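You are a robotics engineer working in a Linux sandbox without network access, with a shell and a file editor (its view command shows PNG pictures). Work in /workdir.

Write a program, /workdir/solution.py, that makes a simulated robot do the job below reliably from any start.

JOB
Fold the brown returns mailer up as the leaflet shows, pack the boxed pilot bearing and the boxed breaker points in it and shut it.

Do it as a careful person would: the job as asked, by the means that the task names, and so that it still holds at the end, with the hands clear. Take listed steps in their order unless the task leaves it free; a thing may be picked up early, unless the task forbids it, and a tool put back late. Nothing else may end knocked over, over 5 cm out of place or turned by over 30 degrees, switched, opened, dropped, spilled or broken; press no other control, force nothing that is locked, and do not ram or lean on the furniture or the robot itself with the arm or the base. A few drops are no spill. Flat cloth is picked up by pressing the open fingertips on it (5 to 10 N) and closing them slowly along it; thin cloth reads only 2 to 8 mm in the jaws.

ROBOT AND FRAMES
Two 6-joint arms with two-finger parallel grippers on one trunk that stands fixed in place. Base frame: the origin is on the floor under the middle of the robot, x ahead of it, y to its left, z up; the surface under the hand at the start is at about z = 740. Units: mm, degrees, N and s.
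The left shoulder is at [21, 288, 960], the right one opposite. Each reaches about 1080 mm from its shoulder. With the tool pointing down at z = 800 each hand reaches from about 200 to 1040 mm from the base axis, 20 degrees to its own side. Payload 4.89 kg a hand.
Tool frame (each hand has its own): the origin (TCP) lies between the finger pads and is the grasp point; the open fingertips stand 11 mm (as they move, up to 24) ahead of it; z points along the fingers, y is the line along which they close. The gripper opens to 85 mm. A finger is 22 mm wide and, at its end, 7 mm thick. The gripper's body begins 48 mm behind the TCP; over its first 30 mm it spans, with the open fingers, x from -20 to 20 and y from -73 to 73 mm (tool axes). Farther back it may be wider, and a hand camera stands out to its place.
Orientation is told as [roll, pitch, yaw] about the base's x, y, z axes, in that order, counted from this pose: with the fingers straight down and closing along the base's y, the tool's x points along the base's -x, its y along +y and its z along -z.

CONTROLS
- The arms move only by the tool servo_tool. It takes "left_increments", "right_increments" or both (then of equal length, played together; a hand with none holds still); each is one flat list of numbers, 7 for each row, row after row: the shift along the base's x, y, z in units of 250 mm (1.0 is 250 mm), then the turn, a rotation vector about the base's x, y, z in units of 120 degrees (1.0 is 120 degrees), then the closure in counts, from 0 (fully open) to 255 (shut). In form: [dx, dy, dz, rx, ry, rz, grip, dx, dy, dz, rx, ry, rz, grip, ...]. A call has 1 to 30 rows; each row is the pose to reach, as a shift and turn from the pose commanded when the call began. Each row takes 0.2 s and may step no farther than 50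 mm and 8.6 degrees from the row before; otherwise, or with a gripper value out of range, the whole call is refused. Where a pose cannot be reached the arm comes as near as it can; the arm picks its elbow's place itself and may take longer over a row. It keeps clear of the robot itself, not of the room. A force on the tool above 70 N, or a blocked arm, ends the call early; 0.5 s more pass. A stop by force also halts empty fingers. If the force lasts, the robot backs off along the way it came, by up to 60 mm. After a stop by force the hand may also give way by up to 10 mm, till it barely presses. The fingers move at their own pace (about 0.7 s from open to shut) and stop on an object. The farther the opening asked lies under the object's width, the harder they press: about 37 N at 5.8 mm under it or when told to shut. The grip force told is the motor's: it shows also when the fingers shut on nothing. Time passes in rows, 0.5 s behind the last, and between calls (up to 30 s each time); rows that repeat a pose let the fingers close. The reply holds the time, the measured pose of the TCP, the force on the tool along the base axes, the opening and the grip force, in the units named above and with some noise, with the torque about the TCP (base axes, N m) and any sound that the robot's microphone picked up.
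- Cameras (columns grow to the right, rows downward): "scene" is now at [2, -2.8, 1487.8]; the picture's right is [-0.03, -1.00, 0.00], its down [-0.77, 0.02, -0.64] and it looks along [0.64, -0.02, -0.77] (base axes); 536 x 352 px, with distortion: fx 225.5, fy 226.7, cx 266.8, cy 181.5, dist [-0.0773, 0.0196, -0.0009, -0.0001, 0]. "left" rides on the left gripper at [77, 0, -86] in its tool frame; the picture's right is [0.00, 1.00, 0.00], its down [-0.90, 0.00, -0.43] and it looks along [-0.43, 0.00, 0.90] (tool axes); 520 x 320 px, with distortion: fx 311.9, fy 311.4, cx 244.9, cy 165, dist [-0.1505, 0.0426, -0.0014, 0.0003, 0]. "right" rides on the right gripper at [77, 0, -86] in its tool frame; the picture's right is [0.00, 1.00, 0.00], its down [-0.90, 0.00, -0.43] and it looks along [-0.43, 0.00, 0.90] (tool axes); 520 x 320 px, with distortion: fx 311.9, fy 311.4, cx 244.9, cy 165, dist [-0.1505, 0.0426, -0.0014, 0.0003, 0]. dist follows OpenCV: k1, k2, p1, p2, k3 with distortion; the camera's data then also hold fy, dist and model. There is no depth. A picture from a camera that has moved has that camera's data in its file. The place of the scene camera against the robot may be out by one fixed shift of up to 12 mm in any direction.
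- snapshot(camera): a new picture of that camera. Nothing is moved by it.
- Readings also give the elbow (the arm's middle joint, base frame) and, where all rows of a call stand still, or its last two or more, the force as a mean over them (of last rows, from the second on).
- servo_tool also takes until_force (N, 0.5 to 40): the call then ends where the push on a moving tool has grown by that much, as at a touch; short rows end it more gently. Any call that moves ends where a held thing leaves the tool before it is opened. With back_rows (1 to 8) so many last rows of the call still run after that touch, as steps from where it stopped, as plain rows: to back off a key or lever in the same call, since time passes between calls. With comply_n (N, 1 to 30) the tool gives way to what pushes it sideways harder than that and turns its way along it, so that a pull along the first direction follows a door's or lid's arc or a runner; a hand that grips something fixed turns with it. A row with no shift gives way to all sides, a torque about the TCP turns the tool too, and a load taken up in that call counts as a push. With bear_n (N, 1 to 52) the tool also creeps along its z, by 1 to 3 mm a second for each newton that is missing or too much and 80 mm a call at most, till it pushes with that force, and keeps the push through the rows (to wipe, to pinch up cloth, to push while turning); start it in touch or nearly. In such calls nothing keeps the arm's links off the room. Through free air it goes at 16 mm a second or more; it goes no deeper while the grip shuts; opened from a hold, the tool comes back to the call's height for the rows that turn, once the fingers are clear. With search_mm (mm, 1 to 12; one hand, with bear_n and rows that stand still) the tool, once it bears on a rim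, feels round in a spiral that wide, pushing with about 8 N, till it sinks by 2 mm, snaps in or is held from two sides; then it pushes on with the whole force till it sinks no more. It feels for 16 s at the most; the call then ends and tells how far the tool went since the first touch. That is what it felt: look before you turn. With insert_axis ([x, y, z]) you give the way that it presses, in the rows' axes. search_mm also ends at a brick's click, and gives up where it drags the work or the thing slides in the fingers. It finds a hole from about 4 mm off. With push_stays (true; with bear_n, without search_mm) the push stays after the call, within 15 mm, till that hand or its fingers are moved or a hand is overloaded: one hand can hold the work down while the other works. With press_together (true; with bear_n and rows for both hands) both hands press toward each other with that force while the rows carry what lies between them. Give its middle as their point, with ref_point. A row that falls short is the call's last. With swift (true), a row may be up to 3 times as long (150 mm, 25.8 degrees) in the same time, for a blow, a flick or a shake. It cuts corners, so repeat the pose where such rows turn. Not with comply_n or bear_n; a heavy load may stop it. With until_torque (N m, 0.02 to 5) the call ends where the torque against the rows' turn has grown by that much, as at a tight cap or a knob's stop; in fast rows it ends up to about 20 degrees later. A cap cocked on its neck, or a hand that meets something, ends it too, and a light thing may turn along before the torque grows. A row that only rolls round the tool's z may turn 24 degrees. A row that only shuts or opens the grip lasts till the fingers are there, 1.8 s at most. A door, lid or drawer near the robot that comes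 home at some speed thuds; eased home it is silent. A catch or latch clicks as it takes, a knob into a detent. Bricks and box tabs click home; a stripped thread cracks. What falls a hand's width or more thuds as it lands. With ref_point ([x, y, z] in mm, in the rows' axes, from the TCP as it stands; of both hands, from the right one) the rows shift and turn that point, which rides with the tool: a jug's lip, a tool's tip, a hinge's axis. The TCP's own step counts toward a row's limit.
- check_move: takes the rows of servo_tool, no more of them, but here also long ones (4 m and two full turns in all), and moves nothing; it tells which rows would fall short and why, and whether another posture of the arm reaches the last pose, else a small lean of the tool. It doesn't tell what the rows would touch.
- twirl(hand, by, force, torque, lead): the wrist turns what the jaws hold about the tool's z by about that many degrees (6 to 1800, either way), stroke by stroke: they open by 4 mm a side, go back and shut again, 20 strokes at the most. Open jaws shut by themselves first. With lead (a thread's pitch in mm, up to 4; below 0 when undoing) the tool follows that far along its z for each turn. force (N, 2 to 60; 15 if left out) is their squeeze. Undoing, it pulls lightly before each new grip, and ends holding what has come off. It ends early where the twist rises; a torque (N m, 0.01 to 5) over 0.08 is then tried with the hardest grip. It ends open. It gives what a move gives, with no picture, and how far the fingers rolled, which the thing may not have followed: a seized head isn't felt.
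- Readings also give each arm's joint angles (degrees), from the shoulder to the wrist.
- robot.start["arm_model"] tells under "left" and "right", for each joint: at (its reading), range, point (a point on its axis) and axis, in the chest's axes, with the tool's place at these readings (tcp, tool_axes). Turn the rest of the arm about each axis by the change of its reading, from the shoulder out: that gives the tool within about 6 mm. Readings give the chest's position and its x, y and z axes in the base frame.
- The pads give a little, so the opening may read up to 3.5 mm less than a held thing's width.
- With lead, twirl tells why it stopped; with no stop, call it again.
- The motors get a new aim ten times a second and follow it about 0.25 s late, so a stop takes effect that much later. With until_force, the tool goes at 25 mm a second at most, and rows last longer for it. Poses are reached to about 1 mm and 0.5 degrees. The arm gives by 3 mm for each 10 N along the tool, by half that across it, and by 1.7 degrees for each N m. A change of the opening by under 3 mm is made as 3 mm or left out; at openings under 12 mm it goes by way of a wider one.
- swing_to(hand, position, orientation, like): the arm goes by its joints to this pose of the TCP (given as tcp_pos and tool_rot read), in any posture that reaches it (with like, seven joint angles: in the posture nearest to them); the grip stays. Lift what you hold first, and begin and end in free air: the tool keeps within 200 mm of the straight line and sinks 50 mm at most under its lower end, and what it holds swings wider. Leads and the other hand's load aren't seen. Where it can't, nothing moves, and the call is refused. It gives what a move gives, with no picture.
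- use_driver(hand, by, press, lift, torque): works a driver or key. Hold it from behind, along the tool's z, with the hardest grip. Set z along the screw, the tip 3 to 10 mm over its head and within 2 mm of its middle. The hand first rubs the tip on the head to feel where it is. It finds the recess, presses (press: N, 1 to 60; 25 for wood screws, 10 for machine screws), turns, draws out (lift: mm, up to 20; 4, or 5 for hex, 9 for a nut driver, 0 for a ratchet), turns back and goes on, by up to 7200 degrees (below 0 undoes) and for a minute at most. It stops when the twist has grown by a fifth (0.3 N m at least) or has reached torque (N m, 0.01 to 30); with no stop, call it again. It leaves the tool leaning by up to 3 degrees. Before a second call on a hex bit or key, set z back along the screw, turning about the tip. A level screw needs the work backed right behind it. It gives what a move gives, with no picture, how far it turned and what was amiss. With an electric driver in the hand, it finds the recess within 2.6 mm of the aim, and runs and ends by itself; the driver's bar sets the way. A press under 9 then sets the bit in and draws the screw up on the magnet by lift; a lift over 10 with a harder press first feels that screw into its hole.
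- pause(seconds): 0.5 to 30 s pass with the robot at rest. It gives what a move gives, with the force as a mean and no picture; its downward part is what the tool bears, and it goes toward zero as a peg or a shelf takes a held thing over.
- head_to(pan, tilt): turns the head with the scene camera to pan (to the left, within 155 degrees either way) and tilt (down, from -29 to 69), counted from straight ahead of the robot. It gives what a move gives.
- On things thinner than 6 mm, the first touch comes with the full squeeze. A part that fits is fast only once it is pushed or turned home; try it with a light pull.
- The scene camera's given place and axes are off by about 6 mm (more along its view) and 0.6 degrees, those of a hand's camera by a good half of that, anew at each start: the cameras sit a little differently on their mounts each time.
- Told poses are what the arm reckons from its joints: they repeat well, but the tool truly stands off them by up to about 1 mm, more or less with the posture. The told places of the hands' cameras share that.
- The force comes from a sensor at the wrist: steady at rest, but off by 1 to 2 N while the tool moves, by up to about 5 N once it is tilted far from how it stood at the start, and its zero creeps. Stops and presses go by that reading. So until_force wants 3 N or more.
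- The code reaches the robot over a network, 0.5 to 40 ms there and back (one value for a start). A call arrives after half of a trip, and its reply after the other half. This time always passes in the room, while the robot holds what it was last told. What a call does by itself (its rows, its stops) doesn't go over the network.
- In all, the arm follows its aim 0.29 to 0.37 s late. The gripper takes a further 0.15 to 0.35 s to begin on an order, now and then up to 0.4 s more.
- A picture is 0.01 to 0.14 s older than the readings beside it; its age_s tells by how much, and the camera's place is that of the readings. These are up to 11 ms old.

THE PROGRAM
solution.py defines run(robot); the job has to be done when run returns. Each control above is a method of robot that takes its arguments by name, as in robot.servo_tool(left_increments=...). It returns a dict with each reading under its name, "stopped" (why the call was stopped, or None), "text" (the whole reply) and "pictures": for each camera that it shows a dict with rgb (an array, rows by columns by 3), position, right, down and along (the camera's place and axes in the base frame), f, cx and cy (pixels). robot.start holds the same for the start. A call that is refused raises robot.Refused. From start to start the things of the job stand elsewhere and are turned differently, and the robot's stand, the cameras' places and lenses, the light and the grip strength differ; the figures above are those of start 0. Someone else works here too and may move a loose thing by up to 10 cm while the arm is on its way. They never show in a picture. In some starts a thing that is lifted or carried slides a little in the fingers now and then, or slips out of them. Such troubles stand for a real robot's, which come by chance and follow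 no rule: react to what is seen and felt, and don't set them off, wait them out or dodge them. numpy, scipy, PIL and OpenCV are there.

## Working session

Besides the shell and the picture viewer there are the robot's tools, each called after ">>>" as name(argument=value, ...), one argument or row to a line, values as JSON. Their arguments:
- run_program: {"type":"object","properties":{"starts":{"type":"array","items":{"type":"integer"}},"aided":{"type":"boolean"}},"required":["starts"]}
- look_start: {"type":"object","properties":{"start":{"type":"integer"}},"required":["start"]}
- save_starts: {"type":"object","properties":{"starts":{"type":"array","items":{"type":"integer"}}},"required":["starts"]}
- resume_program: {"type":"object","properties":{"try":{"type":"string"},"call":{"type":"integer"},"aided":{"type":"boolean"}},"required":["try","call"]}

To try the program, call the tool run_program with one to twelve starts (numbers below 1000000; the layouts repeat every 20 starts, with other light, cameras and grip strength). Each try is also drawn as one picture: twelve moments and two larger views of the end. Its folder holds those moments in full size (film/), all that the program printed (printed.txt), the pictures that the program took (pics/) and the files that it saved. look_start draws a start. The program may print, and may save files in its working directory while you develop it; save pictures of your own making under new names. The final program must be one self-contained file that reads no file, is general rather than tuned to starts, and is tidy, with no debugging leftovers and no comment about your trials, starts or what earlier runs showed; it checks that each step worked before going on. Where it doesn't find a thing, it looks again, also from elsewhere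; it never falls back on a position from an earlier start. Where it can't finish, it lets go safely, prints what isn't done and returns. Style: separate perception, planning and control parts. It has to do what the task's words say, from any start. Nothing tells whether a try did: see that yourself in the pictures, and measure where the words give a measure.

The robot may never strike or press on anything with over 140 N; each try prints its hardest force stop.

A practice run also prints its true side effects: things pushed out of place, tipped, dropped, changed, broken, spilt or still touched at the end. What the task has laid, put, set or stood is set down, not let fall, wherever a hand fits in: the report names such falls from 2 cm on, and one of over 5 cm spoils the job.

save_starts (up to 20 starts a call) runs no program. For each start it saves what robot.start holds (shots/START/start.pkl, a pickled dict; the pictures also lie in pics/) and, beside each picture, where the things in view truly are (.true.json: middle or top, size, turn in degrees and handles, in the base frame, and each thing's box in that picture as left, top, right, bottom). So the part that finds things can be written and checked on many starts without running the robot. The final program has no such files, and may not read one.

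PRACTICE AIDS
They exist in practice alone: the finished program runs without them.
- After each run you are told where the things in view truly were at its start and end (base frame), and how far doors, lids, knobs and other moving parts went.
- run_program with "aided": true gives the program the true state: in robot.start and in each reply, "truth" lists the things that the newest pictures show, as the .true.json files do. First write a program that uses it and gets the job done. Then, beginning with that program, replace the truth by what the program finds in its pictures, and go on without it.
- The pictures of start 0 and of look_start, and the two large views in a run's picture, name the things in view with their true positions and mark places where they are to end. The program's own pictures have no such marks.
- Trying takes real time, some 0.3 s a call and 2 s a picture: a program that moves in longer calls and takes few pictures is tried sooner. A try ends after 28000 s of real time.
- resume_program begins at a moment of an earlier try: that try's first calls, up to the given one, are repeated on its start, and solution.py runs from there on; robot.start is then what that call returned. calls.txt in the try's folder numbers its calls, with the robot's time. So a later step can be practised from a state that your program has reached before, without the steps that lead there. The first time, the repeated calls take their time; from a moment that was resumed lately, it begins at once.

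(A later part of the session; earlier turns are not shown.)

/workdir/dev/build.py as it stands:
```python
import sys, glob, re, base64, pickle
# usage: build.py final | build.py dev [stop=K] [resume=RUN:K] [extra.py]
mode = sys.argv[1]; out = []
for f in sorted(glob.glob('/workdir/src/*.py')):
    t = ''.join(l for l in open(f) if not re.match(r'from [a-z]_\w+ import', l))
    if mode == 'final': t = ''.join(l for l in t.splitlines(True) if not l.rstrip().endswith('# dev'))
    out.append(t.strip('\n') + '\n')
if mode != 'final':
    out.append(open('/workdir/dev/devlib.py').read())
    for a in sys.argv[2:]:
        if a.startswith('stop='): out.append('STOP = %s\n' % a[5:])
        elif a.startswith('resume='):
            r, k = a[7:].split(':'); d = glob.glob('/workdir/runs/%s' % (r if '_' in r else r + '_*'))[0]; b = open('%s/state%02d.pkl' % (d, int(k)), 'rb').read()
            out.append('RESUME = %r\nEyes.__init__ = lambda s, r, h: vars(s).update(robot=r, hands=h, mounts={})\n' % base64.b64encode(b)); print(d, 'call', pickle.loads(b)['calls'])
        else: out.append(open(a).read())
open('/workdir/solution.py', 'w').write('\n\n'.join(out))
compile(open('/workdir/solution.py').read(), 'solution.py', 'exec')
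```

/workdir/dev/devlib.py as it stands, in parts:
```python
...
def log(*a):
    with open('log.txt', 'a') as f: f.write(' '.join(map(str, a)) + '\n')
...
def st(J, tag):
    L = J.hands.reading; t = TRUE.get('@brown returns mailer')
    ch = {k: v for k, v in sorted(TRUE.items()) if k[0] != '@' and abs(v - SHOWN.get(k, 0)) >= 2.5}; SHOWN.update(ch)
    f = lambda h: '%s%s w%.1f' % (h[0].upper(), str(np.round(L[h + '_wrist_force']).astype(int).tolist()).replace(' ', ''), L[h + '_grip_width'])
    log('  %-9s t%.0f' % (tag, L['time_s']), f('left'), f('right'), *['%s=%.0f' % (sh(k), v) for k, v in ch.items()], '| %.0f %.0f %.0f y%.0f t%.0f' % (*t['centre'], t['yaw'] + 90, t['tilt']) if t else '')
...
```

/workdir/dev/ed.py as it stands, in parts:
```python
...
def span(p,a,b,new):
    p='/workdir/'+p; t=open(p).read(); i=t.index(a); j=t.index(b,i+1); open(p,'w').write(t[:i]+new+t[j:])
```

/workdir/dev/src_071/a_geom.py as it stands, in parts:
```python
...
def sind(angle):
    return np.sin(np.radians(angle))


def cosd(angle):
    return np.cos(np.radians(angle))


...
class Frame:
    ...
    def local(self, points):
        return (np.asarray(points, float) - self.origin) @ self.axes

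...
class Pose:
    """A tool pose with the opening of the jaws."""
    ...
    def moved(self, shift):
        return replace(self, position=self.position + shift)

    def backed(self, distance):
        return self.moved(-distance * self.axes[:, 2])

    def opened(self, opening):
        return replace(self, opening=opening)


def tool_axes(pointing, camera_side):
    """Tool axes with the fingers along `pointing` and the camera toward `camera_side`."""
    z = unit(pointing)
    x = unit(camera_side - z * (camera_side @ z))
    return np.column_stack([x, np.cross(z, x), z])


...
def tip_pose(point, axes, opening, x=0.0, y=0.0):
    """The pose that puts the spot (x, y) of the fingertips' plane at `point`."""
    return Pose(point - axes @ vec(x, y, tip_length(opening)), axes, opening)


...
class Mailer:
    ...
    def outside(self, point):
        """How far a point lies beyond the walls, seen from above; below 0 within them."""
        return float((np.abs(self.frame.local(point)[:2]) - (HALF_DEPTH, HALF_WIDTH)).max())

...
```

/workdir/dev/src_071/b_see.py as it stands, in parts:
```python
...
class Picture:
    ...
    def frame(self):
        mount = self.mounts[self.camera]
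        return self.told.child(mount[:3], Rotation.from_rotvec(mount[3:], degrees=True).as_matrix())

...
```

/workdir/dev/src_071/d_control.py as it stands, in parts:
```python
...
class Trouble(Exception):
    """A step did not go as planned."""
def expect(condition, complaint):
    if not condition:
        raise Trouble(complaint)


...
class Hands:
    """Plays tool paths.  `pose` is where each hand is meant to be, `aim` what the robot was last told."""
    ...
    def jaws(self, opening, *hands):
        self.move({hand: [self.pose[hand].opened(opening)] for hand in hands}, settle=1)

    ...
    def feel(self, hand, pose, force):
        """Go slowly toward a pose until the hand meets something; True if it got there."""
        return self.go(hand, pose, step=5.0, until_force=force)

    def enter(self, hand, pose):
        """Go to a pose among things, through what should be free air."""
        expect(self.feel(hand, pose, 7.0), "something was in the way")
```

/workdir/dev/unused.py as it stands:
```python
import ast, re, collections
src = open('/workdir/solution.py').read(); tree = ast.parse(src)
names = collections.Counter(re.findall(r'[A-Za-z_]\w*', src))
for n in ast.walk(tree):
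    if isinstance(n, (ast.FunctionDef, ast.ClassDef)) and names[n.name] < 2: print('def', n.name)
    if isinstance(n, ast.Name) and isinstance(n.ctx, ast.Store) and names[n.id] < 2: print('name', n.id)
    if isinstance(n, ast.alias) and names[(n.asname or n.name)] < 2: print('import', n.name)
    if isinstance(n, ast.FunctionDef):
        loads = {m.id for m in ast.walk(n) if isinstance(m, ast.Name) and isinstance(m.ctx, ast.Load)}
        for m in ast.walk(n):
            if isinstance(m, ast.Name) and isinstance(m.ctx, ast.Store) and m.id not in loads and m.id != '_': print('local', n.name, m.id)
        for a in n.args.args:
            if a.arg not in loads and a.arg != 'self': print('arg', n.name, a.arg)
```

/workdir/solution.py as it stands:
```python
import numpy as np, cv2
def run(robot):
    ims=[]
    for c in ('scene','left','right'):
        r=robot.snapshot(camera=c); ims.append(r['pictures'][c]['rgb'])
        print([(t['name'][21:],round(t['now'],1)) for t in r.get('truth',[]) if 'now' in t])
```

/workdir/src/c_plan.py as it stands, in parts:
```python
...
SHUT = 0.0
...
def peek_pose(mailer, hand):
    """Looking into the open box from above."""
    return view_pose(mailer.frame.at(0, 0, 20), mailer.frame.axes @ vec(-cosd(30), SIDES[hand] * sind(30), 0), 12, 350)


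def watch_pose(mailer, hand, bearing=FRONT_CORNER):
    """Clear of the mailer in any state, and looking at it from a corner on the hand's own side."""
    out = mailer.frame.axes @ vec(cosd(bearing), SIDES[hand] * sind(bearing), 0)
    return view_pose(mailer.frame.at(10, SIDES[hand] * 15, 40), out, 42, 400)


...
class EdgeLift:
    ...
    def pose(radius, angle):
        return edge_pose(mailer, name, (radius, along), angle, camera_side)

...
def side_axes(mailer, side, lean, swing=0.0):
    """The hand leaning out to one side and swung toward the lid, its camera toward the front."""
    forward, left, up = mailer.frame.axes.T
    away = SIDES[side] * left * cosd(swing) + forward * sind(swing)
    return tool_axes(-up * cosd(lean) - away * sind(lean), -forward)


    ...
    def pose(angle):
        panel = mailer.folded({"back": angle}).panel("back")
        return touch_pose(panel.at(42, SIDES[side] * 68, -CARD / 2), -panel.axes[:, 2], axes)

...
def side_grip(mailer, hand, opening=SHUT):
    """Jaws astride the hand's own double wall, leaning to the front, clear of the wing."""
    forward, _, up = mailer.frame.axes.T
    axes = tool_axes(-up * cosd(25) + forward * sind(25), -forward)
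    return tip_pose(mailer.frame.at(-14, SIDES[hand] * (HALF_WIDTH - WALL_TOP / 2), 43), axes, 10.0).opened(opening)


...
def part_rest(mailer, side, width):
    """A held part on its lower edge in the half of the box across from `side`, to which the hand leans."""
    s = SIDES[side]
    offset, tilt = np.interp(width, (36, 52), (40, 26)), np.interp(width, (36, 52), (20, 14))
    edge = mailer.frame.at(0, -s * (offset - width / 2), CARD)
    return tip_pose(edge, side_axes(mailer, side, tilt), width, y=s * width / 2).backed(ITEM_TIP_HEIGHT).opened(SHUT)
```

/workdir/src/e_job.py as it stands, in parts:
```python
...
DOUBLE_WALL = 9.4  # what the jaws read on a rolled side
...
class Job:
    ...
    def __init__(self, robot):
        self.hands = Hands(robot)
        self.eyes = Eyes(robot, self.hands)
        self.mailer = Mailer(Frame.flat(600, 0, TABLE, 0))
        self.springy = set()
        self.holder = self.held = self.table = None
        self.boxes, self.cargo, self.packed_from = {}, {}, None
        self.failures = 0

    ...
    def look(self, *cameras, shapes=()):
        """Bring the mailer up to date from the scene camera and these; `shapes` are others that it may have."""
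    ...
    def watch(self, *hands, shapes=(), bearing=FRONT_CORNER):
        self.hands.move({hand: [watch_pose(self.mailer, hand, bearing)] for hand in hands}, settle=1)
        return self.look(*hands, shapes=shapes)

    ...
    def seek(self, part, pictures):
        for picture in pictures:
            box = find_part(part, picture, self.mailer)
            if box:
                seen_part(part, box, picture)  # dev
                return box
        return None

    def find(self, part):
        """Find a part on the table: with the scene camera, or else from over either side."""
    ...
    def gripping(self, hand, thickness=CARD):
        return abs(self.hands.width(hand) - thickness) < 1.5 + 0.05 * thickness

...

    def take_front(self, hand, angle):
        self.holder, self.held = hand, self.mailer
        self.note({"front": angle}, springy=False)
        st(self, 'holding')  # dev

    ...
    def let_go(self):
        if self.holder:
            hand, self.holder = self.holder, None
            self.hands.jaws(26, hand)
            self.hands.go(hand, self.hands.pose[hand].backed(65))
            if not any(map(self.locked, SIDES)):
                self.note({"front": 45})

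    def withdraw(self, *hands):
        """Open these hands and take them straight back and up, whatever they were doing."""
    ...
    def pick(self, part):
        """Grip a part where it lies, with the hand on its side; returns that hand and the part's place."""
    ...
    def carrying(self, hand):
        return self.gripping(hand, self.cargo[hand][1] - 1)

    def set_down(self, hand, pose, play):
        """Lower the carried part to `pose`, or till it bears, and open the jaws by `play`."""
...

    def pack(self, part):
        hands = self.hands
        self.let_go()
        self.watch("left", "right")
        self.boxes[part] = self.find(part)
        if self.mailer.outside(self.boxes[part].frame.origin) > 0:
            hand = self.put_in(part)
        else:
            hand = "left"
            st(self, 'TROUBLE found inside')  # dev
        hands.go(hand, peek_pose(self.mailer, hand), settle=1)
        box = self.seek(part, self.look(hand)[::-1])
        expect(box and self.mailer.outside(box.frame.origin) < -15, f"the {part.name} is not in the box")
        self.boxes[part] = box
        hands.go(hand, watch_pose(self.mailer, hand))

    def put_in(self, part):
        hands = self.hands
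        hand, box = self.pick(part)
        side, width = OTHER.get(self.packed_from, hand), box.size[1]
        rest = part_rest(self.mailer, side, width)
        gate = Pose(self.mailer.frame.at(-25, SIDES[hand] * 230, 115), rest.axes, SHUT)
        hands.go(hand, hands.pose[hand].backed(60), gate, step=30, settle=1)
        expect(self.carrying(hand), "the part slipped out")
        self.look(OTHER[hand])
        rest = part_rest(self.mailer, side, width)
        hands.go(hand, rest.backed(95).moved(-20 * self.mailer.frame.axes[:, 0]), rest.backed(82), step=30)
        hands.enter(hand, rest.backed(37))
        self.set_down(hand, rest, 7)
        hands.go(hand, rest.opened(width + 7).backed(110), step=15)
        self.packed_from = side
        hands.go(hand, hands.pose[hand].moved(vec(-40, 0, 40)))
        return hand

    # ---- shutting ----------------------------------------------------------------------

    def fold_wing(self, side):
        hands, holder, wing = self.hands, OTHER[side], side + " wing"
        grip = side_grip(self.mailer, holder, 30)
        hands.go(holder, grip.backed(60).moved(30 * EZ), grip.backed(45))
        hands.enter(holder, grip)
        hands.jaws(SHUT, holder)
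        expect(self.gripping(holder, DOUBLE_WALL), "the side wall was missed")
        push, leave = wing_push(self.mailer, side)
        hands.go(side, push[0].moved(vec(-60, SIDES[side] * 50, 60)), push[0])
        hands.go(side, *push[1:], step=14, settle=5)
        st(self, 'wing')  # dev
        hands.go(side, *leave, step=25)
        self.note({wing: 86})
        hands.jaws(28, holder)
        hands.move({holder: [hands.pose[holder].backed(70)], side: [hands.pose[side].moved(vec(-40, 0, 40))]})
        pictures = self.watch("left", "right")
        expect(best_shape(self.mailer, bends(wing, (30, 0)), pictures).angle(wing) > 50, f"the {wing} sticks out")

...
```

>>> resume_program(
  try="070_start143",
  call=259,
  aided=true,
)

```text
start 143: the program ran to its end; ended at 524 s after 57 calls; force stops 0; side effects: none; picture: runs/075_start143/film.png
truly, at the start (base frame, mm): brown returns mailer middle [626.0, 154.0, 741.0], turned -73.0 degrees; boxed pilot bearing middle [664.0, 433.0, 749.0], turned -121.0 degrees; brown returns mailer inside top [630.0, 155.0, 743.0], turned -73.0 degrees; boxed breaker points middle [645.0, -235.0, 749.0], turned 106.0 degrees; brown returns mailer left inner wall middle [571.0, 334.0, 741.0], turned to -0.0 degrees (shut 90.0, open 0.0); brown returns mailer left wall top middle [581.0, 302.0, 741.0], turned to -0.0 degrees (shut 90.0, open 0.0); brown returns mailer left outer wall middle [591.0, 269.0, 741.0], turned to -0.0 degrees (shut 90.0, open 0.0); brown returns mailer left back ear middle [673.0, 281.0, 741.0], turned to 0.0 degrees (shut 90.0, open 0.0); brown returns mailer left front ear middle [517.0, 233.0, 741.0], turned to -0.0 degrees (shut 90.0, open 0.0); brown returns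 mailer left lid wing middle [754.0, 298.0, 741.0], turned to 0.0 degrees (shut 90.0, open 0.0); brown returns mailer back wall middle [706.0, 178.0, 741.0], turned to -0.0 degrees (shut 90.0, open 0.0); brown returns mailer front wall middle [547.0, 130.0, 741.0], turned to 0.0 degrees (shut 90.0, open 0.0); brown returns mailer lid middle [783.0, 202.0, 741.0], turned to -0.0 degrees (shut 90.0, open 0.0); brown returns mailer right inner wall middle [681.0, -27.0, 741.0], turned to -0.0 degrees (shut 90.0, open 0.0); brown returns mailer right front ear middle [579.0, 27.0, 741.0], turned to -0.0 degrees (shut 90.0, open 0.0); brown returns mailer right wall top middle [671.0, 6.0, 741.0], turned to -0.0 degrees (shut 90.0, open 0.0)
truly, at the end (base frame, mm): brown returns mailer left wall top middle [573.0, 88.0, 804.0], turned to 90.7 degrees (shut 90.0, open 0.0); brown returns mailer right wall top middle [571.0, -82.0, 804.0], turned to 91.1 degrees (shut 90.0, open 0.0); brown returns mailer left lid wing middle [575.0, 80.0, 779.0], turned to 90.0 degrees (shut 90.0, open 0.0); brown returns mailer right lid wing middle [573.0, -73.0, 779.0], turned to 91.3 degrees (shut 90.0, open 0.0); brown returns mailer left outer wall middle [573.0, 92.0, 773.0], turned to 89.6 degrees (shut 90.0, open 0.0); brown returns mailer right outer wall middle [571.0, -86.0, 773.0], turned to 89.6 degrees (shut 90.0, open 0.0); brown returns mailer left inner wall middle [573.0, 84.0, 774.0], turned to 88.6 degrees (shut 90.0, open 0.0); brown returns mailer right inner wall middle [571.0, -78.0, 774.0], turned to 88.3 degrees (shut 90.0, open 0.0); brown returns mailer lid middle [573.0, 3.0, 802.0], turned to 91.5 degrees (shut 90.0, open 0.0); brown returns mailer back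 wall middle [623.0, 2.0, 773.0], turned to 91.1 degrees (shut 90.0, open 0.0); brown returns mailer front wall middle [520.0, 4.0, 773.0], turned to 89.2 degrees (shut 90.0, open 0.0)
truly, parts that move: brown returns mailer left inner wall turns from 90 (shut) to 0 (open) degrees: -0 at the start, -0 to 88.6 on the way, 88.6 at the end; brown returns mailer left wall top turns from 90 (shut) to 0 (open) degrees: -0 at the start, -0 to 92.5 on the way, 90.7 at the end; brown returns mailer left outer wall turns from 90 (shut) to 0 (open) degrees: -0 at the start, -0 to 89.6 on the way, 89.6 at the end; brown returns mailer left back ear turns from 90 (shut) to 0 (open) degrees: 0 at the start, 0 to 0 on the way, 0 at the end; brown returns mailer left front ear turns from 90 (shut) to 0 (open) degrees: -0 at the start, -0 to -0 on the way, -0 at the end; brown returns mailer left lid wing turns from 90 (shut) to 0 (open) degrees: 0 at the start, 0 to 168.2 on the way, 90 at the end; brown returns mailer back wall turns from 90 (shut) to 0 (open) degrees: -0 at the start, -0 to 91.2 on the way, 91.1 at the end; brown returns mailer front wall turns from 90 (shut) to 0 (open) degrees: 0 at the start, 0 to 89.9 on the way, 89.2 at the end
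The mailer is folded, packed and shut.
```

```bash
cd /workdir && cut -c1-170 runs/075_start143/log.txt | tail -24
```

```text
      share 0.95 [(310, 40), (231, 1), (226, 2)]
  seen2 t0 571 1 y-0.6 err +0.5 +1.3 -0.6 Lwing=93/90 lid=-3/-1 Rwing=95/91
      scan {'Lwing': 30} -5528
== 12 tuck the lid in (call 283)
  pinned    t469 L[0,0,-1] w85.2 R[-7,-4,40] w0.0 Lwing=90 lid=-1 | 571 0 741 y0 t0
  tuck      t479 L[-3,-7,2] w3.2 R[-2,-6,36] w0.0 back=86 lid=-33 tuck=109 | 572 0 741 y-1 t0
  closed    t494 L[4,3,1] w70.8 R[-1,-5,35] w0.0 back=91 lid=35 tuck=54 | 572 1 741 y0 t0
  caught    t496 L[0,0,2] w62.0 R[0,-5,36] w0.0 tuck=78 | 572 1 741 y0 t0
  steer     t498 L[-2,0,2] w55.2 R[0,-5,35] w0.0 lid=41 tuck=99 | 572 1 741 y0 t0
  steer     t499 L[-2,-1,2] w46.4 R[0,-5,35] w0.0 lid=46 tuck=113 | 572 1 741 y0 t0
  steer     t500 L[0,0,2] w44.0 R[0,-5,35] w0.0 lid=50 tuck=116 | 572 1 741 y0 t0
  !! stopped in row 3 (left hand): the held thing left the tool; the commanded pose is now the measured one
  steer     t503 L[-2,-2,0] w40.8 R[2,-4,36] w0.0 lid=57 tuck=113 | 573 2 741 y0 t0
  !! stopped in row 3 (left hand): the held thing left the tool; the commanded pose is now the measured one
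  steer     t505 L[-4,0,1] w35.6 R[4,-4,37] w0.0 lid=62 tuck=109 | 573 2 741 y0 t0
  home      t507 L[0,-2,0] w60.8 R[4,-4,37] w0.0 lid=67 tuck=105 | 573 2 741 y0 t0
  home      t508 L[-2,-1,1] w60.4 R[3,-5,37] w0.0 lid=77 tuck=100 | 573 2 741 y0 t0
  home      t509 L[0,-1,2] w60.4 R[2,-5,37] w0.0 lid=85 tuck=94 | 573 2 741 y0 t0
  home      t510 L[1,0,2] w60.4 R[2,-7,36] w0.0 lid=90 tuck=89 | 573 2 741 y0 t0
  home      t511 L[0,1,7] w60.8 R[2,-7,35] w0.0 | 573 2 741 y0 t0
      scan {'lid': 85} -44
      share 0.95 [(278, 23), (81, 0), (98, 0)]
  seen3 t0 570 4 y-1.2 err -1.9 +0.9 -0.2
PRINT The mailer is folded, packed and shut.
```

```bash
cd /workdir && python3 - <<'E'
import sys
sys.path.insert(0,'dev'); from ed import *
span(J,'    def pack(self, part):','    # ---- shutting','''    def pack(self, part):
        self.let_go()
        self.watch("left", "right")
        hand = "left"
        box = self.peek(part, hand) if self.failures else None
        if box is None:
            self.boxes[part] = self.find(part)
            hand = self.put_in(part)
            box = self.peek(part, hand)
        for _ in range(3):
            expect(box, f"the {part.name} is not in the box")
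            shift = stowing_shift(self.mailer, box, alone=self.taken_half is None)
            if not shift.any():
                self.taken_half = "left" if self.mailer.frame.local(box.frame.origin)[1] > 0 else "right"
                return
            self.slide_part(hand, box, shift)
            box = self.peek(part, hand)
        raise Trouble(f"the {part.name} lies in the way of the lid")

    def peek(self, part, hand):
        """Look into the box; returns the part's place if it lies there."""
        self.hands.go(hand, peek_pose(self.mailer, hand), settle=1)
        box = self.seek(part, self.look(hand)[::-1])
        self.hands.go(hand, watch_pose(self.mailer, hand))
        return box if box and self.mailer.outside(box.frame.origin) < -8 else None

    def put_in(self, part):
        hands = self.hands
        hand, box = self.pick(part)
        side, width = self.taken_half or hand, box.size[1]
        rest = part_rest(self.mailer, side, width)
        gate = Pose(self.mailer.frame.at(-25, SIDES[hand] * 230, 115), rest.axes, SHUT)
        hands.go(hand, hands.pose[hand].backed(60), gate, step=30, settle=1)
        expect(self.carrying(hand), "the part slipped out")
        self.look(OTHER[hand])
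        rest = part_rest(self.mailer, side, width)
        hands.go(hand, rest.backed(95).moved(-20 * self.mailer.frame.axes[:, 0]), rest.backed(82), step=30)
        hands.enter(hand, rest.backed(37))
        self.set_down(hand, rest, 7)
        hands.go(hand, rest.opened(width + 7).backed(110), step=15)
        hands.go(hand, hands.pose[hand].moved(vec(-40, 0, 40)))
        return hand

    def slide_part(self, hand, box, shift):
        """Slide a part within the box under the shut fingertips."""
        hands, top = self.hands, part_top(self.mailer, box)
        hands.go(hand, top.backed(130), top.backed(50), settle=1)
        expect(not hands.feel(hand, top.backed(-12), 4.0), "the fingertips found no part")
        pressed = hands.pose[hand].moved(-3 * EZ)
        hands.go(hand, pressed, pressed.moved(shift), step=3, settle=1)
        st(self, 'slid')  # dev
        hands.go(hand, hands.pose[hand].backed(130))

''')
sub(J,'self.boxes, self.cargo, self.packed_from = {}, {}, None','self.boxes, self.cargo, self.taken_half = {}, {}, None')
open(C,'a').write('''

def stowing_shift(mailer, box, alone):
    """The shift that takes a part in the box clear of the lid's flaps and, if it is `alone`, into one half."""
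    x, y, _ = mailer.frame.local(box.corners).T
    side = np.sign(y.mean())
    far = (side * y).max()
    along = -31 - x.min() if x.min() < -41 else 0.0
    across = 62 - far if far > 71 or (alone and far < 50) else 0.0
    return mailer.frame.axes @ vec(along, side * across, 0)


def part_top(mailer, box):
    """The shut fingertips on a part in the box, the hand leaning clear of the lid."""
    forward, _, up = mailer.frame.axes.T
    lean = np.interp(mailer.frame.local(box.frame.origin)[0], (-20, 20), (0, 14))
    axes = tool_axes(-up * cosd(lean) + forward * sind(lean), -forward)
    return tip_pose(box.frame.at(0, 0, box.size[2] / 2 + CARD), axes, SHUT)
''')
E
cat > dev/x_drop.py <<'E'
DROPS = [(-18, -52, 0), (-14, 44, 0)]
_enter = Hands.enter
def _drop(self, hand, pose):
    J = JOB[0]
    if hand in J.cargo and DROPS and J.mailer.outside(pose.position) < 0:
        x, y, _ = DROPS.pop(0)
        p = Pose(J.mailer.frame.at(x, y, 100), side_axes(J.mailer, hand, 0), 0.0)
        self.go(hand, p, settle=1); self.jaws(60, hand); self.jaws(0, hand)
        self.go(hand, pose.backed(45)); log('DROPPED')
    _enter(self, hand, pose)
Hands.enter = _drop
JOB = []
_init = Job.__init__
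def _i(self, r): _init(self, r); JOB.append(self)
Job.__init__ = _i
_ck = checkpoint
def checkpoint(J, i, n):
    r = _ck(J, i, n); vars(J).setdefault('taken_half', None); return r
E
python3 dev/build.py dev resume=071_start155:8 dev/x_drop.py
```

```text
/workdir/runs/071_start155 call 146
```

>>> resume_program(
  try="071_start155",
  call=146,
  aided=true,
)

```text
start 155: the program ran to its end; ended at 458 s after 139 calls; force stops 0; side effects: rb points was dropped, not set down; boxed breaker points was let fall 6 cm into its place; picture: runs/076_start155/film.png
truly, at the start (base frame, mm): brown returns mailer middle [577.0, -28.0, 741.0], turned -81.0 degrees; boxed pilot bearing middle [700.0, 332.0, 749.0], turned 51.0 degrees; brown returns mailer inside top [581.0, -28.0, 743.0], turned -81.0 degrees; boxed breaker points middle [668.0, -335.0, 749.0], turned 153.0 degrees; brown returns mailer right inner wall middle [608.0, -215.0, 741.0], turned to -0.0 degrees (shut 90.0, open 0.0); brown returns mailer right wall top middle [602.0, -181.0, 741.0], turned to -0.0 degrees (shut 90.0, open 0.0); brown returns mailer right outer wall middle [596.0, -147.0, 741.0], turned to -0.0 degrees (shut 90.0, open 0.0); brown returns mailer right back ear middle [675.0, -121.0, 741.0], turned to 0.0 degrees (shut 90.0, open 0.0); brown returns mailer left inner wall middle [546.0, 158.0, 741.0], turned to -0.0 degrees (shut 90.0, open 0.0); brown returns mailer left wall top middle [551.0, 124.0, 741.0], turned to -0.0 degrees (shut 90.0, open 0.0); brown returns mailer right front ear middle [514.0, -148.0, 741.0], turned to -0.0 degrees (shut 90.0, open 0.0); brown returns mailer left back ear middle [640.0, 91.0, 741.0], turned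 to 0.0 degrees (shut 90.0, open 0.0); brown returns mailer right lid wing middle [755.0, -100.0, 741.0], turned to 0.0 degrees (shut 90.0, open 0.0); brown returns mailer left lid wing middle [722.0, 97.0, 741.0], turned to 0.0 degrees (shut 90.0, open 0.0); brown returns mailer left outer wall middle [557.0, 90.0, 741.0], turned to -0.0 degrees (shut 90.0, open 0.0); brown returns mailer back wall middle [659.0, -15.0, 741.0], turned to -0.0 degrees (shut 90.0, open 0.0)
truly, at the end (base frame, mm): brown returns mailer middle [632.0, 19.0, 741.0], turned -92.0 degrees; boxed pilot bearing middle [700.0, 332.0, 749.0], turned 51.0 degrees; brown returns mailer inside top [636.0, 19.0, 743.0], turned -92.0 degrees; boxed breaker points middle [611.0, -33.0, 752.0], turned 177.0 degrees; brown returns mailer right lid wing middle [680.0, -83.0, 854.0], turned to 0.0 degrees (shut 90.0, open 0.0); brown returns mailer left lid wing middle [688.0, 117.0, 854.0], turned to 0.8 degrees (shut 90.0, open 0.0); brown returns mailer tuck flap middle [685.0, 17.0, 932.0], turned to -0.0 degrees (shut 90.0, open 0.0); brown returns mailer right wall top middle [628.0, -66.0, 804.0], turned to 94.1 degrees (shut 90.0, open 0.0); brown returns mailer left wall top middle [636.0, 104.0, 804.0], turned to 92.8 degrees (shut 90.0, open 0.0); brown returns mailer lid middle [684.0, 17.0, 854.0], turned to -0.2 degrees (shut 90.0, open 0.0); brown returns mailer right outer wall middle [628.0, -70.0, 773.0], turned to 89.6 degrees (shut 90.0, open 0.0); brown returns mailer left outer wall middle [636.0, 107.0, 773.0], turned to 89.6 degrees (shut 90.0, open 0.0); brown returns mailer right inner wall middle [628.0, -62.0, 773.0], turned to 85.2 degrees (shut 90.0, open 0.0); brown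 returns mailer left inner wall middle [635.0, 100.0, 774.0], turned to 86.5 degrees (shut 90.0, open 0.0); brown returns mailer front wall middle [580.0, 21.0, 773.0], turned to 89.9 degrees (shut 90.0, open 0.0); brown returns mailer back wall middle [683.0, 17.0, 773.0], turned to 89.6 degrees (shut 90.0, open 0.0)
truly, parts that move: brown returns mailer right inner wall turns from 90 (shut) to 0 (open) degrees: -0 at the start, -0 to 109.9 on the way, 85.2 at the end; brown returns mailer right wall top turns from 90 (shut) to 0 (open) degrees: -0 at the start, -0 to 98.2 on the way, 94.1 at the end; brown returns mailer right outer wall turns from 90 (shut) to 0 (open) degrees: -0 at the start, -0.1 to 90.4 on the way, 89.6 at the end; brown returns mailer right back ear turns from 90 (shut) to 0 (open) degrees: 0 at the start, -52.3 to 162.8 on the way, 89.4 at the end; brown returns mailer left inner wall turns from 90 (shut) to 0 (open) degrees: -0 at the start, -0 to 109.4 on the way, 86.5 at the end; brown returns mailer left wall top turns from 90 (shut) to 0 (open) degrees: -0 at the start, -0 to 98.1 on the way, 92.8 at the end; brown returns mailer right front ear turns from 90 (shut) to 0 (open) degrees: -0 at the start, -0 to 169.2 on the way, 89.4 at the end; brown returns mailer left back ear turns from 90 (shut) to 0 (open) degrees: 0 at the start, -49.9 to 162.1 on the way, 89.4 at the end
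Could not pack the boxed breaker points: the part slipped out
Could not pack the boxed breaker points: the boxed breaker points lies in the way of the lid
Could not pack the boxed breaker points: the boxed breaker points lies in the way of the lid
Could not pack the boxed breaker points: the boxed breaker points lies in the way of the lid
Not done: pack the boxed breaker points; pack the boxed pilot bearing; fold the right wing in; fold the left wing in; tuck the lid in
```

```bash
cd /workdir && grep -v "share\|scan" runs/076_start155/log.txt | cut -c1-170 | head -70
```

```text
== 8 pack the boxed breaker points (call 146)
  seen1 t0 573 0 y0.6 err +1.0 +0.2 +0.6 lid=-0/0
  yellow by scene 668 -334 y151  err -0.3 +0.8 -2
  yellow by right 669 -336 y152  err +1.5 -0.7 -1
  yellow by right 669 -335 y-27  err +0.9 -0.1 -0
  picked    t290 L[0,0,0] w85.1 R[0,0,0] w36.0 back=90 front=90 Lfe=89 Linner=86 Louter=90 Ltop=93 Rbe=89 Rfe=89 Rinner=85 Router=90 Rtop=94 | 572 0 741 y0 t0
  seen2 t0 573 0 y0.9 err +0.7 +0.1 +0.9 lid=0/0
DROPPED
PRINT Could not pack the boxed breaker points: the part slipped out
  TROUBLE the part slipped out t304 L[-1,0,0] w85.1 R[0,0,0] w0.0 | 572 0 742 y0 t0
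  seen3 t0 574 0 y0.7 err +1.6 +0.2 +0.7 lid=-1/-1
  seen4 t0 574 0 y0.6 err +1.7 +0.4 +0.6 lid=-1/-1
  seen5 t0 573 1 y0.8 err +1.3 +1.1 +0.8 lid=-0/-1
  yellow by left 557 -51 y-2  err +3.5 +0.7 -2
  !! stopped in row 13 (left hand): the force on the tool changed by as much as was asked; the commanded pose now lies on the row's line, as far along as the tool got
  slid      t325 L[-4,-3,7] w0.0 R[1,0,0] w85.1 | 579 2 741 y0 t0
  seen6 t0 580 3 y0.3 err +1.0 +1.2 +0.3 lid=0/-1
  yellow by left 564 -49 y-2  err +3.7 +1.1 -2
  !! stopped in row 13 (left hand): the force on the tool changed by as much as was asked; the commanded pose now lies on the row's line, as far along as the tool got
  slid      t339 L[-4,-2,8] w0.0 R[0,0,-1] w85.1 | 586 4 741 y-1 t0
  seen7 t0 587 5 y-0.2 err +0.6 +0.3 +0.8 lid=0/-1
  yellow by left 570 -47 y-3  err +3.0 +1.2 -2
  !! stopped in row 13 (left hand): the force on the tool changed by as much as was asked; the commanded pose now lies on the row's line, as far along as the tool got
  slid      t352 L[-5,-1,9] w0.0 R[1,0,-1] w85.1 | 593 7 741 y-1 t0
  seen8 t0 593 7 y-0.4 err +0.4 +0.4 +0.6 lid=0/-0
  yellow by left 578 -46 y174  err +5.0 -1.0 -5
PRINT Could not pack the boxed breaker points: the boxed breaker points lies in the way of the lid
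  TROUBLE the boxed breaker points lies in the way of the lid t358 L[0,0,0] w84.8 R[1,0,-1] w85.1 | 593 7 741 y-1 t0
  seen9 t0 594 6 y-0.5 err +0.9 -0.6 +0.5 lid=-1/-0
  seen10 t0 594 7 y-0.4 err +0.9 -0.2 +0.6 lid=-1/-0
  seen11 t0 593 7 y-0.4 err +0.3 +0.3 +0.6 lid=-0/-0
  yellow by left 575 -44 y-4  err +2.5 +0.8 -3
  !! stopped in row 13 (left hand): the force on the tool changed by as much as was asked; the commanded pose now lies on the row's line, as far along as the tool got
  slid      t374 L[-5,0,9] w0.0 R[1,0,0] w85.1 | 599 8 741 y-1 t0
  seen12 t0 600 9 y-0.8 err +1.0 +1.1 +0.2 lid=1/-0
  yellow by left 582 -43 y177  err +2.9 -0.4 -2
  !! stopped in row 13 (left hand): the force on the tool changed by as much as was asked; the commanded pose now lies on the row's line, as far along as the tool got
  slid      t388 L[-5,-1,8] w0.0 R[1,0,-1] w85.1 | 606 11 741 y-1 t0
  seen13 t0 607 12 y-1.1 err +1.5 +0.5 -0.1 lid=0/-0
  yellow by left 591 -40 y-5  err +4.7 +1.1 -3
  !! stopped in row 13 (left hand): the force on the tool changed by as much as was asked; the commanded pose now lies on the row's line, as far along as the tool got
  slid      t401 L[-4,-1,7] w0.0 R[1,0,-1] w85.1 | 613 13 741 y-2 t0
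  seen14 t0 614 13 y-1.5 err +1.2 +0.5 +0.5 lid=1/-0
  yellow by left 597 -38 y-5  err +4.3 +1.3 -3
PRINT Could not pack the boxed breaker points: the boxed breaker points lies in the way of the lid
  TROUBLE the boxed breaker points lies in the way of the lid t406 L[0,0,0] w84.8 R[0,0,0] w85.1 | 613 13 741 y-2 t0
  seen15 t0 615 13 y-1.5 err +1.7 -0.4 +0.5 lid=-0/-0
  seen16 t0 615 12 y-1.5 err +1.8 -0.5 +0.5 lid=-0/-0
  seen17 t0 614 14 y-1.4 err +1.0 +0.6 +0.6 lid=0/-0
  yellow by left 597 -38 y-5  err +4.3 +0.7 -3
  !! stopped in row 13 (left hand): the force on the tool changed by as much as was asked; the commanded pose now lies on the row's line, as far along as the tool got
  slid      t422 L[-4,-2,9] w0.0 R[1,0,0] w85.1 | 619 15 741 y-2 t0
  seen18 t0 620 15 y-1.6 err +1.0 +0.4 +0.4 lid=0/-0
  yellow by left 604 -36 y-5  err +4.6 +0.9 -3
  !! stopped in row 13 (left hand): the force on the tool changed by as much as was asked; the commanded pose now lies on the row's line, as far along as the tool got
  slid      t436 L[-3,-2,9] w0.0 R[1,0,-1] w85.1 | 626 17 741 y-2 t0
  seen19 t0 627 18 y-1.9 err +1.0 +0.9 +0.1 lid=1/-0
  yellow by left 610 -33 y-6  err +5.0 +1.1 -4
  !! stopped in row 13 (left hand): the force on the tool changed by as much as was asked; the commanded pose now lies on the row's line, as far along as the tool got
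  slid      t450 L[-5,0,9] w0.0 R[1,0,0] w85.1 | 632 19 741 y-2 t0
  seen20 t0 633 19 y-2.1 err +1.0 +0.5 -0.1 lid=1/-0
  yellow by left 614 -33 y177  err +3.0 +0.2 -0
PRINT Could not pack the boxed breaker points: the boxed breaker points lies in the way of the lid
  TROUBLE the boxed breaker points lies in the way of the lid t455 L[0,0,0] w85.1 R[0,0,0] w85.1 | 632 19 741 y-2 t0
PRINT Not done: pack the boxed breaker points; pack the boxed pilot bearing; fold the right wing in; fold the left wing in; tuck the lid in
```

```bash
cd /workdir && python3 - <<'E'
import sys
sys.path.insert(0,'dev'); from ed import *
span(J,'    def pack(self, part):','    def peek(','''    def pack(self, part):
        self.let_go()
        self.watch("left", "right")
        box = self.peek(part, "left") if self.failures else None
        if box is None:
            self.boxes[part] = self.find(part)
            box = self.peek(part, self.put_in(part))
        expect(box, f"the {part.name} is not in the box")
        half = "left" if self.mailer.frame.local(box.frame.origin)[1] > 0 else "right"
        if stowing_shift(self.mailer, box, alone=not self.taken_half).any():
            self.slide_part(half, box)
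            box = self.peek(part, half)
            expect(box and not stowing_shift(self.mailer, box).any(), f"the {part.name} lies in the lid's way")
        self.taken_half = half

''')
span(J,'    def slide_part(','    # ---- shutting','''    def slide_part(self, hand, box):
        """Slide a part within the box under the shut fingertips, while the other hand holds the box."""
        hands, top = self.hands, part_top(self.mailer, box)
        shift = stowing_shift(self.mailer, box, alone=not self.taken_half)
        self.grip_side(OTHER[hand])
        hands.go(hand, top.backed(130), top.backed(50), settle=1)
        expect(not hands.feel(hand, top.backed(-12), 4.0), "the fingertips found no part")
        pressed = hands.pose[hand].moved(-2 * EZ)
        hands.go(hand, pressed, pressed.moved(1.3 * shift), step=3, settle=1)
        st(self, 'slid')  # dev
        hands.go(hand, hands.pose[hand].backed(130))
        self.withdraw(OTHER[hand])

''')
sub(J,'''        grip = side_grip(self.mailer, holder, 30)
        hands.go(holder, grip.backed(60).moved(30 * EZ), grip.backed(45))
        hands.enter(holder, grip)
        hands.jaws(SHUT, holder)
        expect(self.gripping(holder, DOUBLE_WALL), "the side wall was missed")
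''','''        self.grip_side(holder)
''')
sub(J,'''    def take_front(self, hand, angle):''','''    def grip_side(self, hand):
        grip = side_grip(self.mailer, hand, 30)
        self.hands.go(hand, grip.backed(60).moved(30 * EZ), grip.backed(45))
        self.hands.enter(hand, grip)
        self.hands.jaws(SHUT, hand)
        expect(self.gripping(hand, DOUBLE_WALL), "the side wall was missed")

    def take_front(self, hand, angle):''')
sub(C,'def stowing_shift(mailer, box, alone):','def stowing_shift(mailer, box, alone=False):')
sub(C,'along = -31 - x.min() if x.min() < -41 else 0.0','along = -28 - x.min() if x.min() < -39 else 0.0')
E
grep -n "hands.enter" src/e_job.py; python3 dev/build.py dev resume=071_start155:8 dev/x_drop.py
```

```text
135:            hands.enter(hand, grip)
148:        self.hands.enter(hand, grip)
156:        self.hands.enter(hand, grip)
324:            hands.enter("left", grip)
475:        hands.enter(hand, part_grip(box, hand))
536:        hands.enter(hand, rest.backed(37))
/workdir/runs/071_start155 call 146
```

>>> resume_program(
  try="071_start155",
  call=146,
  aided=true,
)

```text
start 155: the program ran to its end; ended at 517 s after 158 calls; force stops 0; side effects: rb bearing was dropped, not set down; rb points was dropped, not set down; boxed pilot bearing was let fall 7 cm into its place; boxed breaker points was let fall 6 cm into its place; picture: runs/077_start155/film.png
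truly, at the start (base frame, mm): brown returns mailer middle [577.0, -28.0, 741.0], turned -81.0 degrees; boxed pilot bearing middle [700.0, 332.0, 749.0], turned 51.0 degrees; brown returns mailer inside top [581.0, -28.0, 743.0], turned -81.0 degrees; boxed breaker points middle [668.0, -335.0, 749.0], turned 153.0 degrees; brown returns mailer right inner wall middle [608.0, -215.0, 741.0], turned to -0.0 degrees (shut 90.0, open 0.0); brown returns mailer right wall top middle [602.0, -181.0, 741.0], turned to -0.0 degrees (shut 90.0, open 0.0); brown returns mailer right outer wall middle [596.0, -147.0, 741.0], turned to -0.0 degrees (shut 90.0, open 0.0); brown returns mailer right back ear middle [675.0, -121.0, 741.0], turned to 0.0 degrees (shut 90.0, open 0.0); brown returns mailer left inner wall middle [546.0, 158.0, 741.0], turned to -0.0 degrees (shut 90.0, open 0.0); brown returns mailer left wall top middle [551.0, 124.0, 741.0], turned to -0.0 degrees (shut 90.0, open 0.0); brown returns mailer right front ear middle [514.0, -148.0, 741.0], turned to -0.0 degrees (shut 90.0, open 0.0); brown returns mailer left back ear middle [640.0, 91.0, 741.0], turned to 0.0 degrees (shut 90.0, open 0.0); brown returns mailer right lid wing middle [755.0, -100.0, 741.0], turned to 0.0 degrees (shut 90.0, open 0.0); brown returns mailer left lid wing middle [722.0, 97.0, 741.0], turned to 0.0 degrees (shut 90.0, open 0.0); brown returns mailer left outer wall middle [557.0, 90.0, 741.0], turned to -0.0 degrees (shut 90.0, open 0.0); brown returns mailer back wall middle [659.0, -15.0, 741.0], turned to -0.0 degrees (shut 90.0, open 0.0)
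truly, at the end (base frame, mm): brown returns mailer left wall top middle [572.0, 90.0, 805.0], turned to 90.2 degrees (shut 90.0, open 0.0); brown returns mailer right wall top middle [577.0, -80.0, 804.0], turned to 90.9 degrees (shut 90.0, open 0.0); brown returns mailer left lid wing middle [574.0, 82.0, 779.0], turned to 91.8 degrees (shut 90.0, open 0.0); brown returns mailer right lid wing middle [579.0, -72.0, 779.0], turned to 89.1 degrees (shut 90.0, open 0.0); brown returns mailer left outer wall middle [572.0, 94.0, 773.0], turned to 89.6 degrees (shut 90.0, open 0.0); brown returns mailer right outer wall middle [577.0, -83.0, 773.0], turned to 89.6 degrees (shut 90.0, open 0.0); brown returns mailer left inner wall middle [572.0, 87.0, 774.0], turned to 89.1 degrees (shut 90.0, open 0.0); brown returns mailer right inner wall middle [577.0, -76.0, 774.0], turned to 88.4 degrees (shut 90.0, open 0.0); brown returns mailer lid middle [575.0, 5.0, 802.0], turned to 91.5 degrees (shut 90.0, open 0.0); brown returns mailer back wall middle [625.0, 7.0, 773.0], turned to 91.1 degrees (shut 90.0, open 0.0); brown returns mailer front wall middle [523.0, 4.0, 773.0], turned to 89.2 degrees (shut 90.0, open 0.0); mailer leaflet middle [1063.0, -44.0, 873.0], turned -84.0 degrees
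truly, parts that move: brown returns mailer right inner wall turns from 90 (shut) to 0 (open) degrees: -0 at the start, -0 to 88.4 on the way, 88.4 at the end; brown returns mailer right wall top turns from 90 (shut) to 0 (open) degrees: -0 at the start, -0 to 94.3 on the way, 90.9 at the end; brown returns mailer right outer wall turns from 90 (shut) to 0 (open) degrees: -0 at the start, -0 to 90.4 on the way, 89.6 at the end; brown returns mailer right back ear turns from 90 (shut) to 0 (open) degrees: 0 at the start, 0 to 0 on the way, 0 at the end; brown returns mailer left inner wall turns from 90 (shut) to 0 (open) degrees: -0 at the start, -0 to 89.1 on the way, 89.1 at the end; brown returns mailer left wall top turns from 90 (shut) to 0 (open) degrees: -0 at the start, -0 to 93.2 on the way, 90.2 at the end; brown returns mailer right front ear turns from 90 (shut) to 0 (open) degrees: -0 at the start, -0 to 89.5 on the way, 89.4 at the end; brown returns mailer left back ear turns from 90 (shut) to 0 (open) degrees: 0 at the start, 0 to 89.4 on the way, 89.4 at the end
Could not pack the boxed breaker points: the part slipped out
Could not pack the boxed pilot bearing: the part slipped out
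The mailer is folded, packed and shut.
```

```bash
cd /workdir && grep -v "share\|scan\|  seen\|changed by as" runs/077_start155/log.txt | cut -c1-150 | head -50
```

```text
== 8 pack the boxed breaker points (call 146)
  yellow by scene 668 -334 y151  err -0.4 +0.8 -2
  yellow by right 670 -335 y-28  err +1.6 -0.5 -1
  yellow by right 669 -335 y153  err +1.0 -0.1 -0
  picked    t289 L[0,0,0] w85.1 R[0,0,0] w36.0 back=90 front=90 Lbe=89 Lfe=89 Linner=86 Louter=90 Ltop=93 Rinner=85 Router=90 Rtop=94 | 572 0 741 y0 t
DROPPED
PRINT Could not pack the boxed breaker points: the part slipped out
  TROUBLE the part slipped out t303 L[0,0,0] w85.1 R[0,0,-1] w0.0 | 572 0 741 y0 t0
  yellow by left 558 -52 y-180  err +3.2 +0.2 -1
  slid      t331 L[0,0,1] w9.6 R[-3,1,4] w0.0 Rfe=89 | 574 1 741 y1 t0
  yellow by right 577 -51 y1  err +3.6 -0.4 +0
== 9 pack the boxed pilot bearing (call 197)
  blue by scene 701 331 y52  err +1.2 -0.5 +1
  blue by left 699 333 y141  err -0.5 +1.1 +0
  blue by left 699 333 y141  err -1.0 +1.3 +0
  picked    t353 L[0,0,0] w52.1 R[0,0,-1] w85.1 | 573 1 741 y1 t0
DROPPED
PRINT Could not pack the boxed pilot bearing: the part slipped out
  TROUBLE the part slipped out t367 L[-1,1,0] w0.0 R[0,0,0] w85.1 | 573 1 741 y1 t0
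  blue by left 560 45 y95  err +0.5 +0.3 -1
  slid      t395 L[-3,3,5] w0.0 R[3,0,1] w9.6 | 573 1 741 y1 t0
  blue by left 573 36 y6  err +0.8 +0.3 +0
== 10 fold the right wing in (call 246)
  wing      t421 L[1,0,1] w9.6 R[0,-1,-2] w0.0 lid=-4 Rwing=166 | 574 2 741 y2 t0
== 11 fold the left wing in (call 258)
  wing      t445 L[-2,-1,2] w0.0 R[2,-1,0] w9.6 Linner=89 Ltop=90 Lwing=172 Rinner=88 Rwing=89 | 574 1 741 y2 t0
== 12 tuck the lid in (call 270)
  pinned    t457 L[0,0,0] w85.1 R[-6,-3,38] w0.0 Lwing=92 lid=-1 Rtop=92 | 573 1 741 y2 t0
  tuck      t467 L[-1,-2,7] w3.3 R[-1,-5,35] w0.0 back=85 lid=-31 tuck=108 | 574 2 741 y2 t0
  closed    t482 L[2,0,0] w71.0 R[-1,-5,34] w0.0 back=91 lid=34 tuck=54 | 574 3 741 y2 t0
  caught    t485 L[0,1,1] w61.7 R[0,-5,34] w0.0 tuck=81 | 574 3 741 y2 t0
  steer     t487 L[-2,0,2] w56.8 R[0,-5,34] w0.0 lid=40 tuck=100 | 574 3 741 y2 t0
  !! stopped in row 4 (left hand): the held thing left the tool; the commanded pose is now the measured one
  steer     t490 L[0,3,3] w47.2 R[1,-4,36] w0.0 lid=45 tuck=114 | 575 3 741 y2 t0
  steer     t492 L[2,0,2] w43.6 R[2,-4,37] w0.0 lid=50 | 575 3 741 y2 t0
  !! stopped in row 3 (left hand): the held thing left the tool; the commanded pose is now the measured one
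  steer     t494 L[-2,-1,4] w40.9 R[0,-4,36] w0.0 lid=55 | 575 4 741 y2 t0
  !! stopped in row 3 (left hand): the held thing left the tool; the commanded pose is now the measured one
  steer     t497 L[0,2,3] w37.3 R[1,-7,33] w0.0 lid=61 tuck=112 | 575 4 741 y2 t0
  home      t499 L[2,0,3] w60.4 R[-1,-7,34] w0.0 lid=66 tuck=106 | 575 4 741 y2 t0
  home      t500 L[0,1,2] w60.1 R[-1,-6,34] w0.0 lid=76 tuck=101 | 575 4 741 y2 t0
  home      t502 L[-1,1,2] w60.1 R[-1,-6,34] w0.0 lid=86 tuck=94 | 575 4 741 y2 t0
  home      t503 L[1,0,2] w60.1 R[0,-6,34] w0.0 lid=91 tuck=89 | 575 4 741 y2 t0
  home      t504 L[-1,1,6] w60.4 R[0,-6,34] w0.0 | 575 5 741 y2 t0
PRINT The mailer is folded, packed and shut.
```

```bash
cd /workdir && python3 dev/build.py final && python3 dev/unused.py; awk 'length>120' solution.py | head; wc -l solution.py; ls
```

```text
local search_mailer row
local search_mailer row
1826 solution.py
dev
pics
runs
shots
solution.py
src
start0
```

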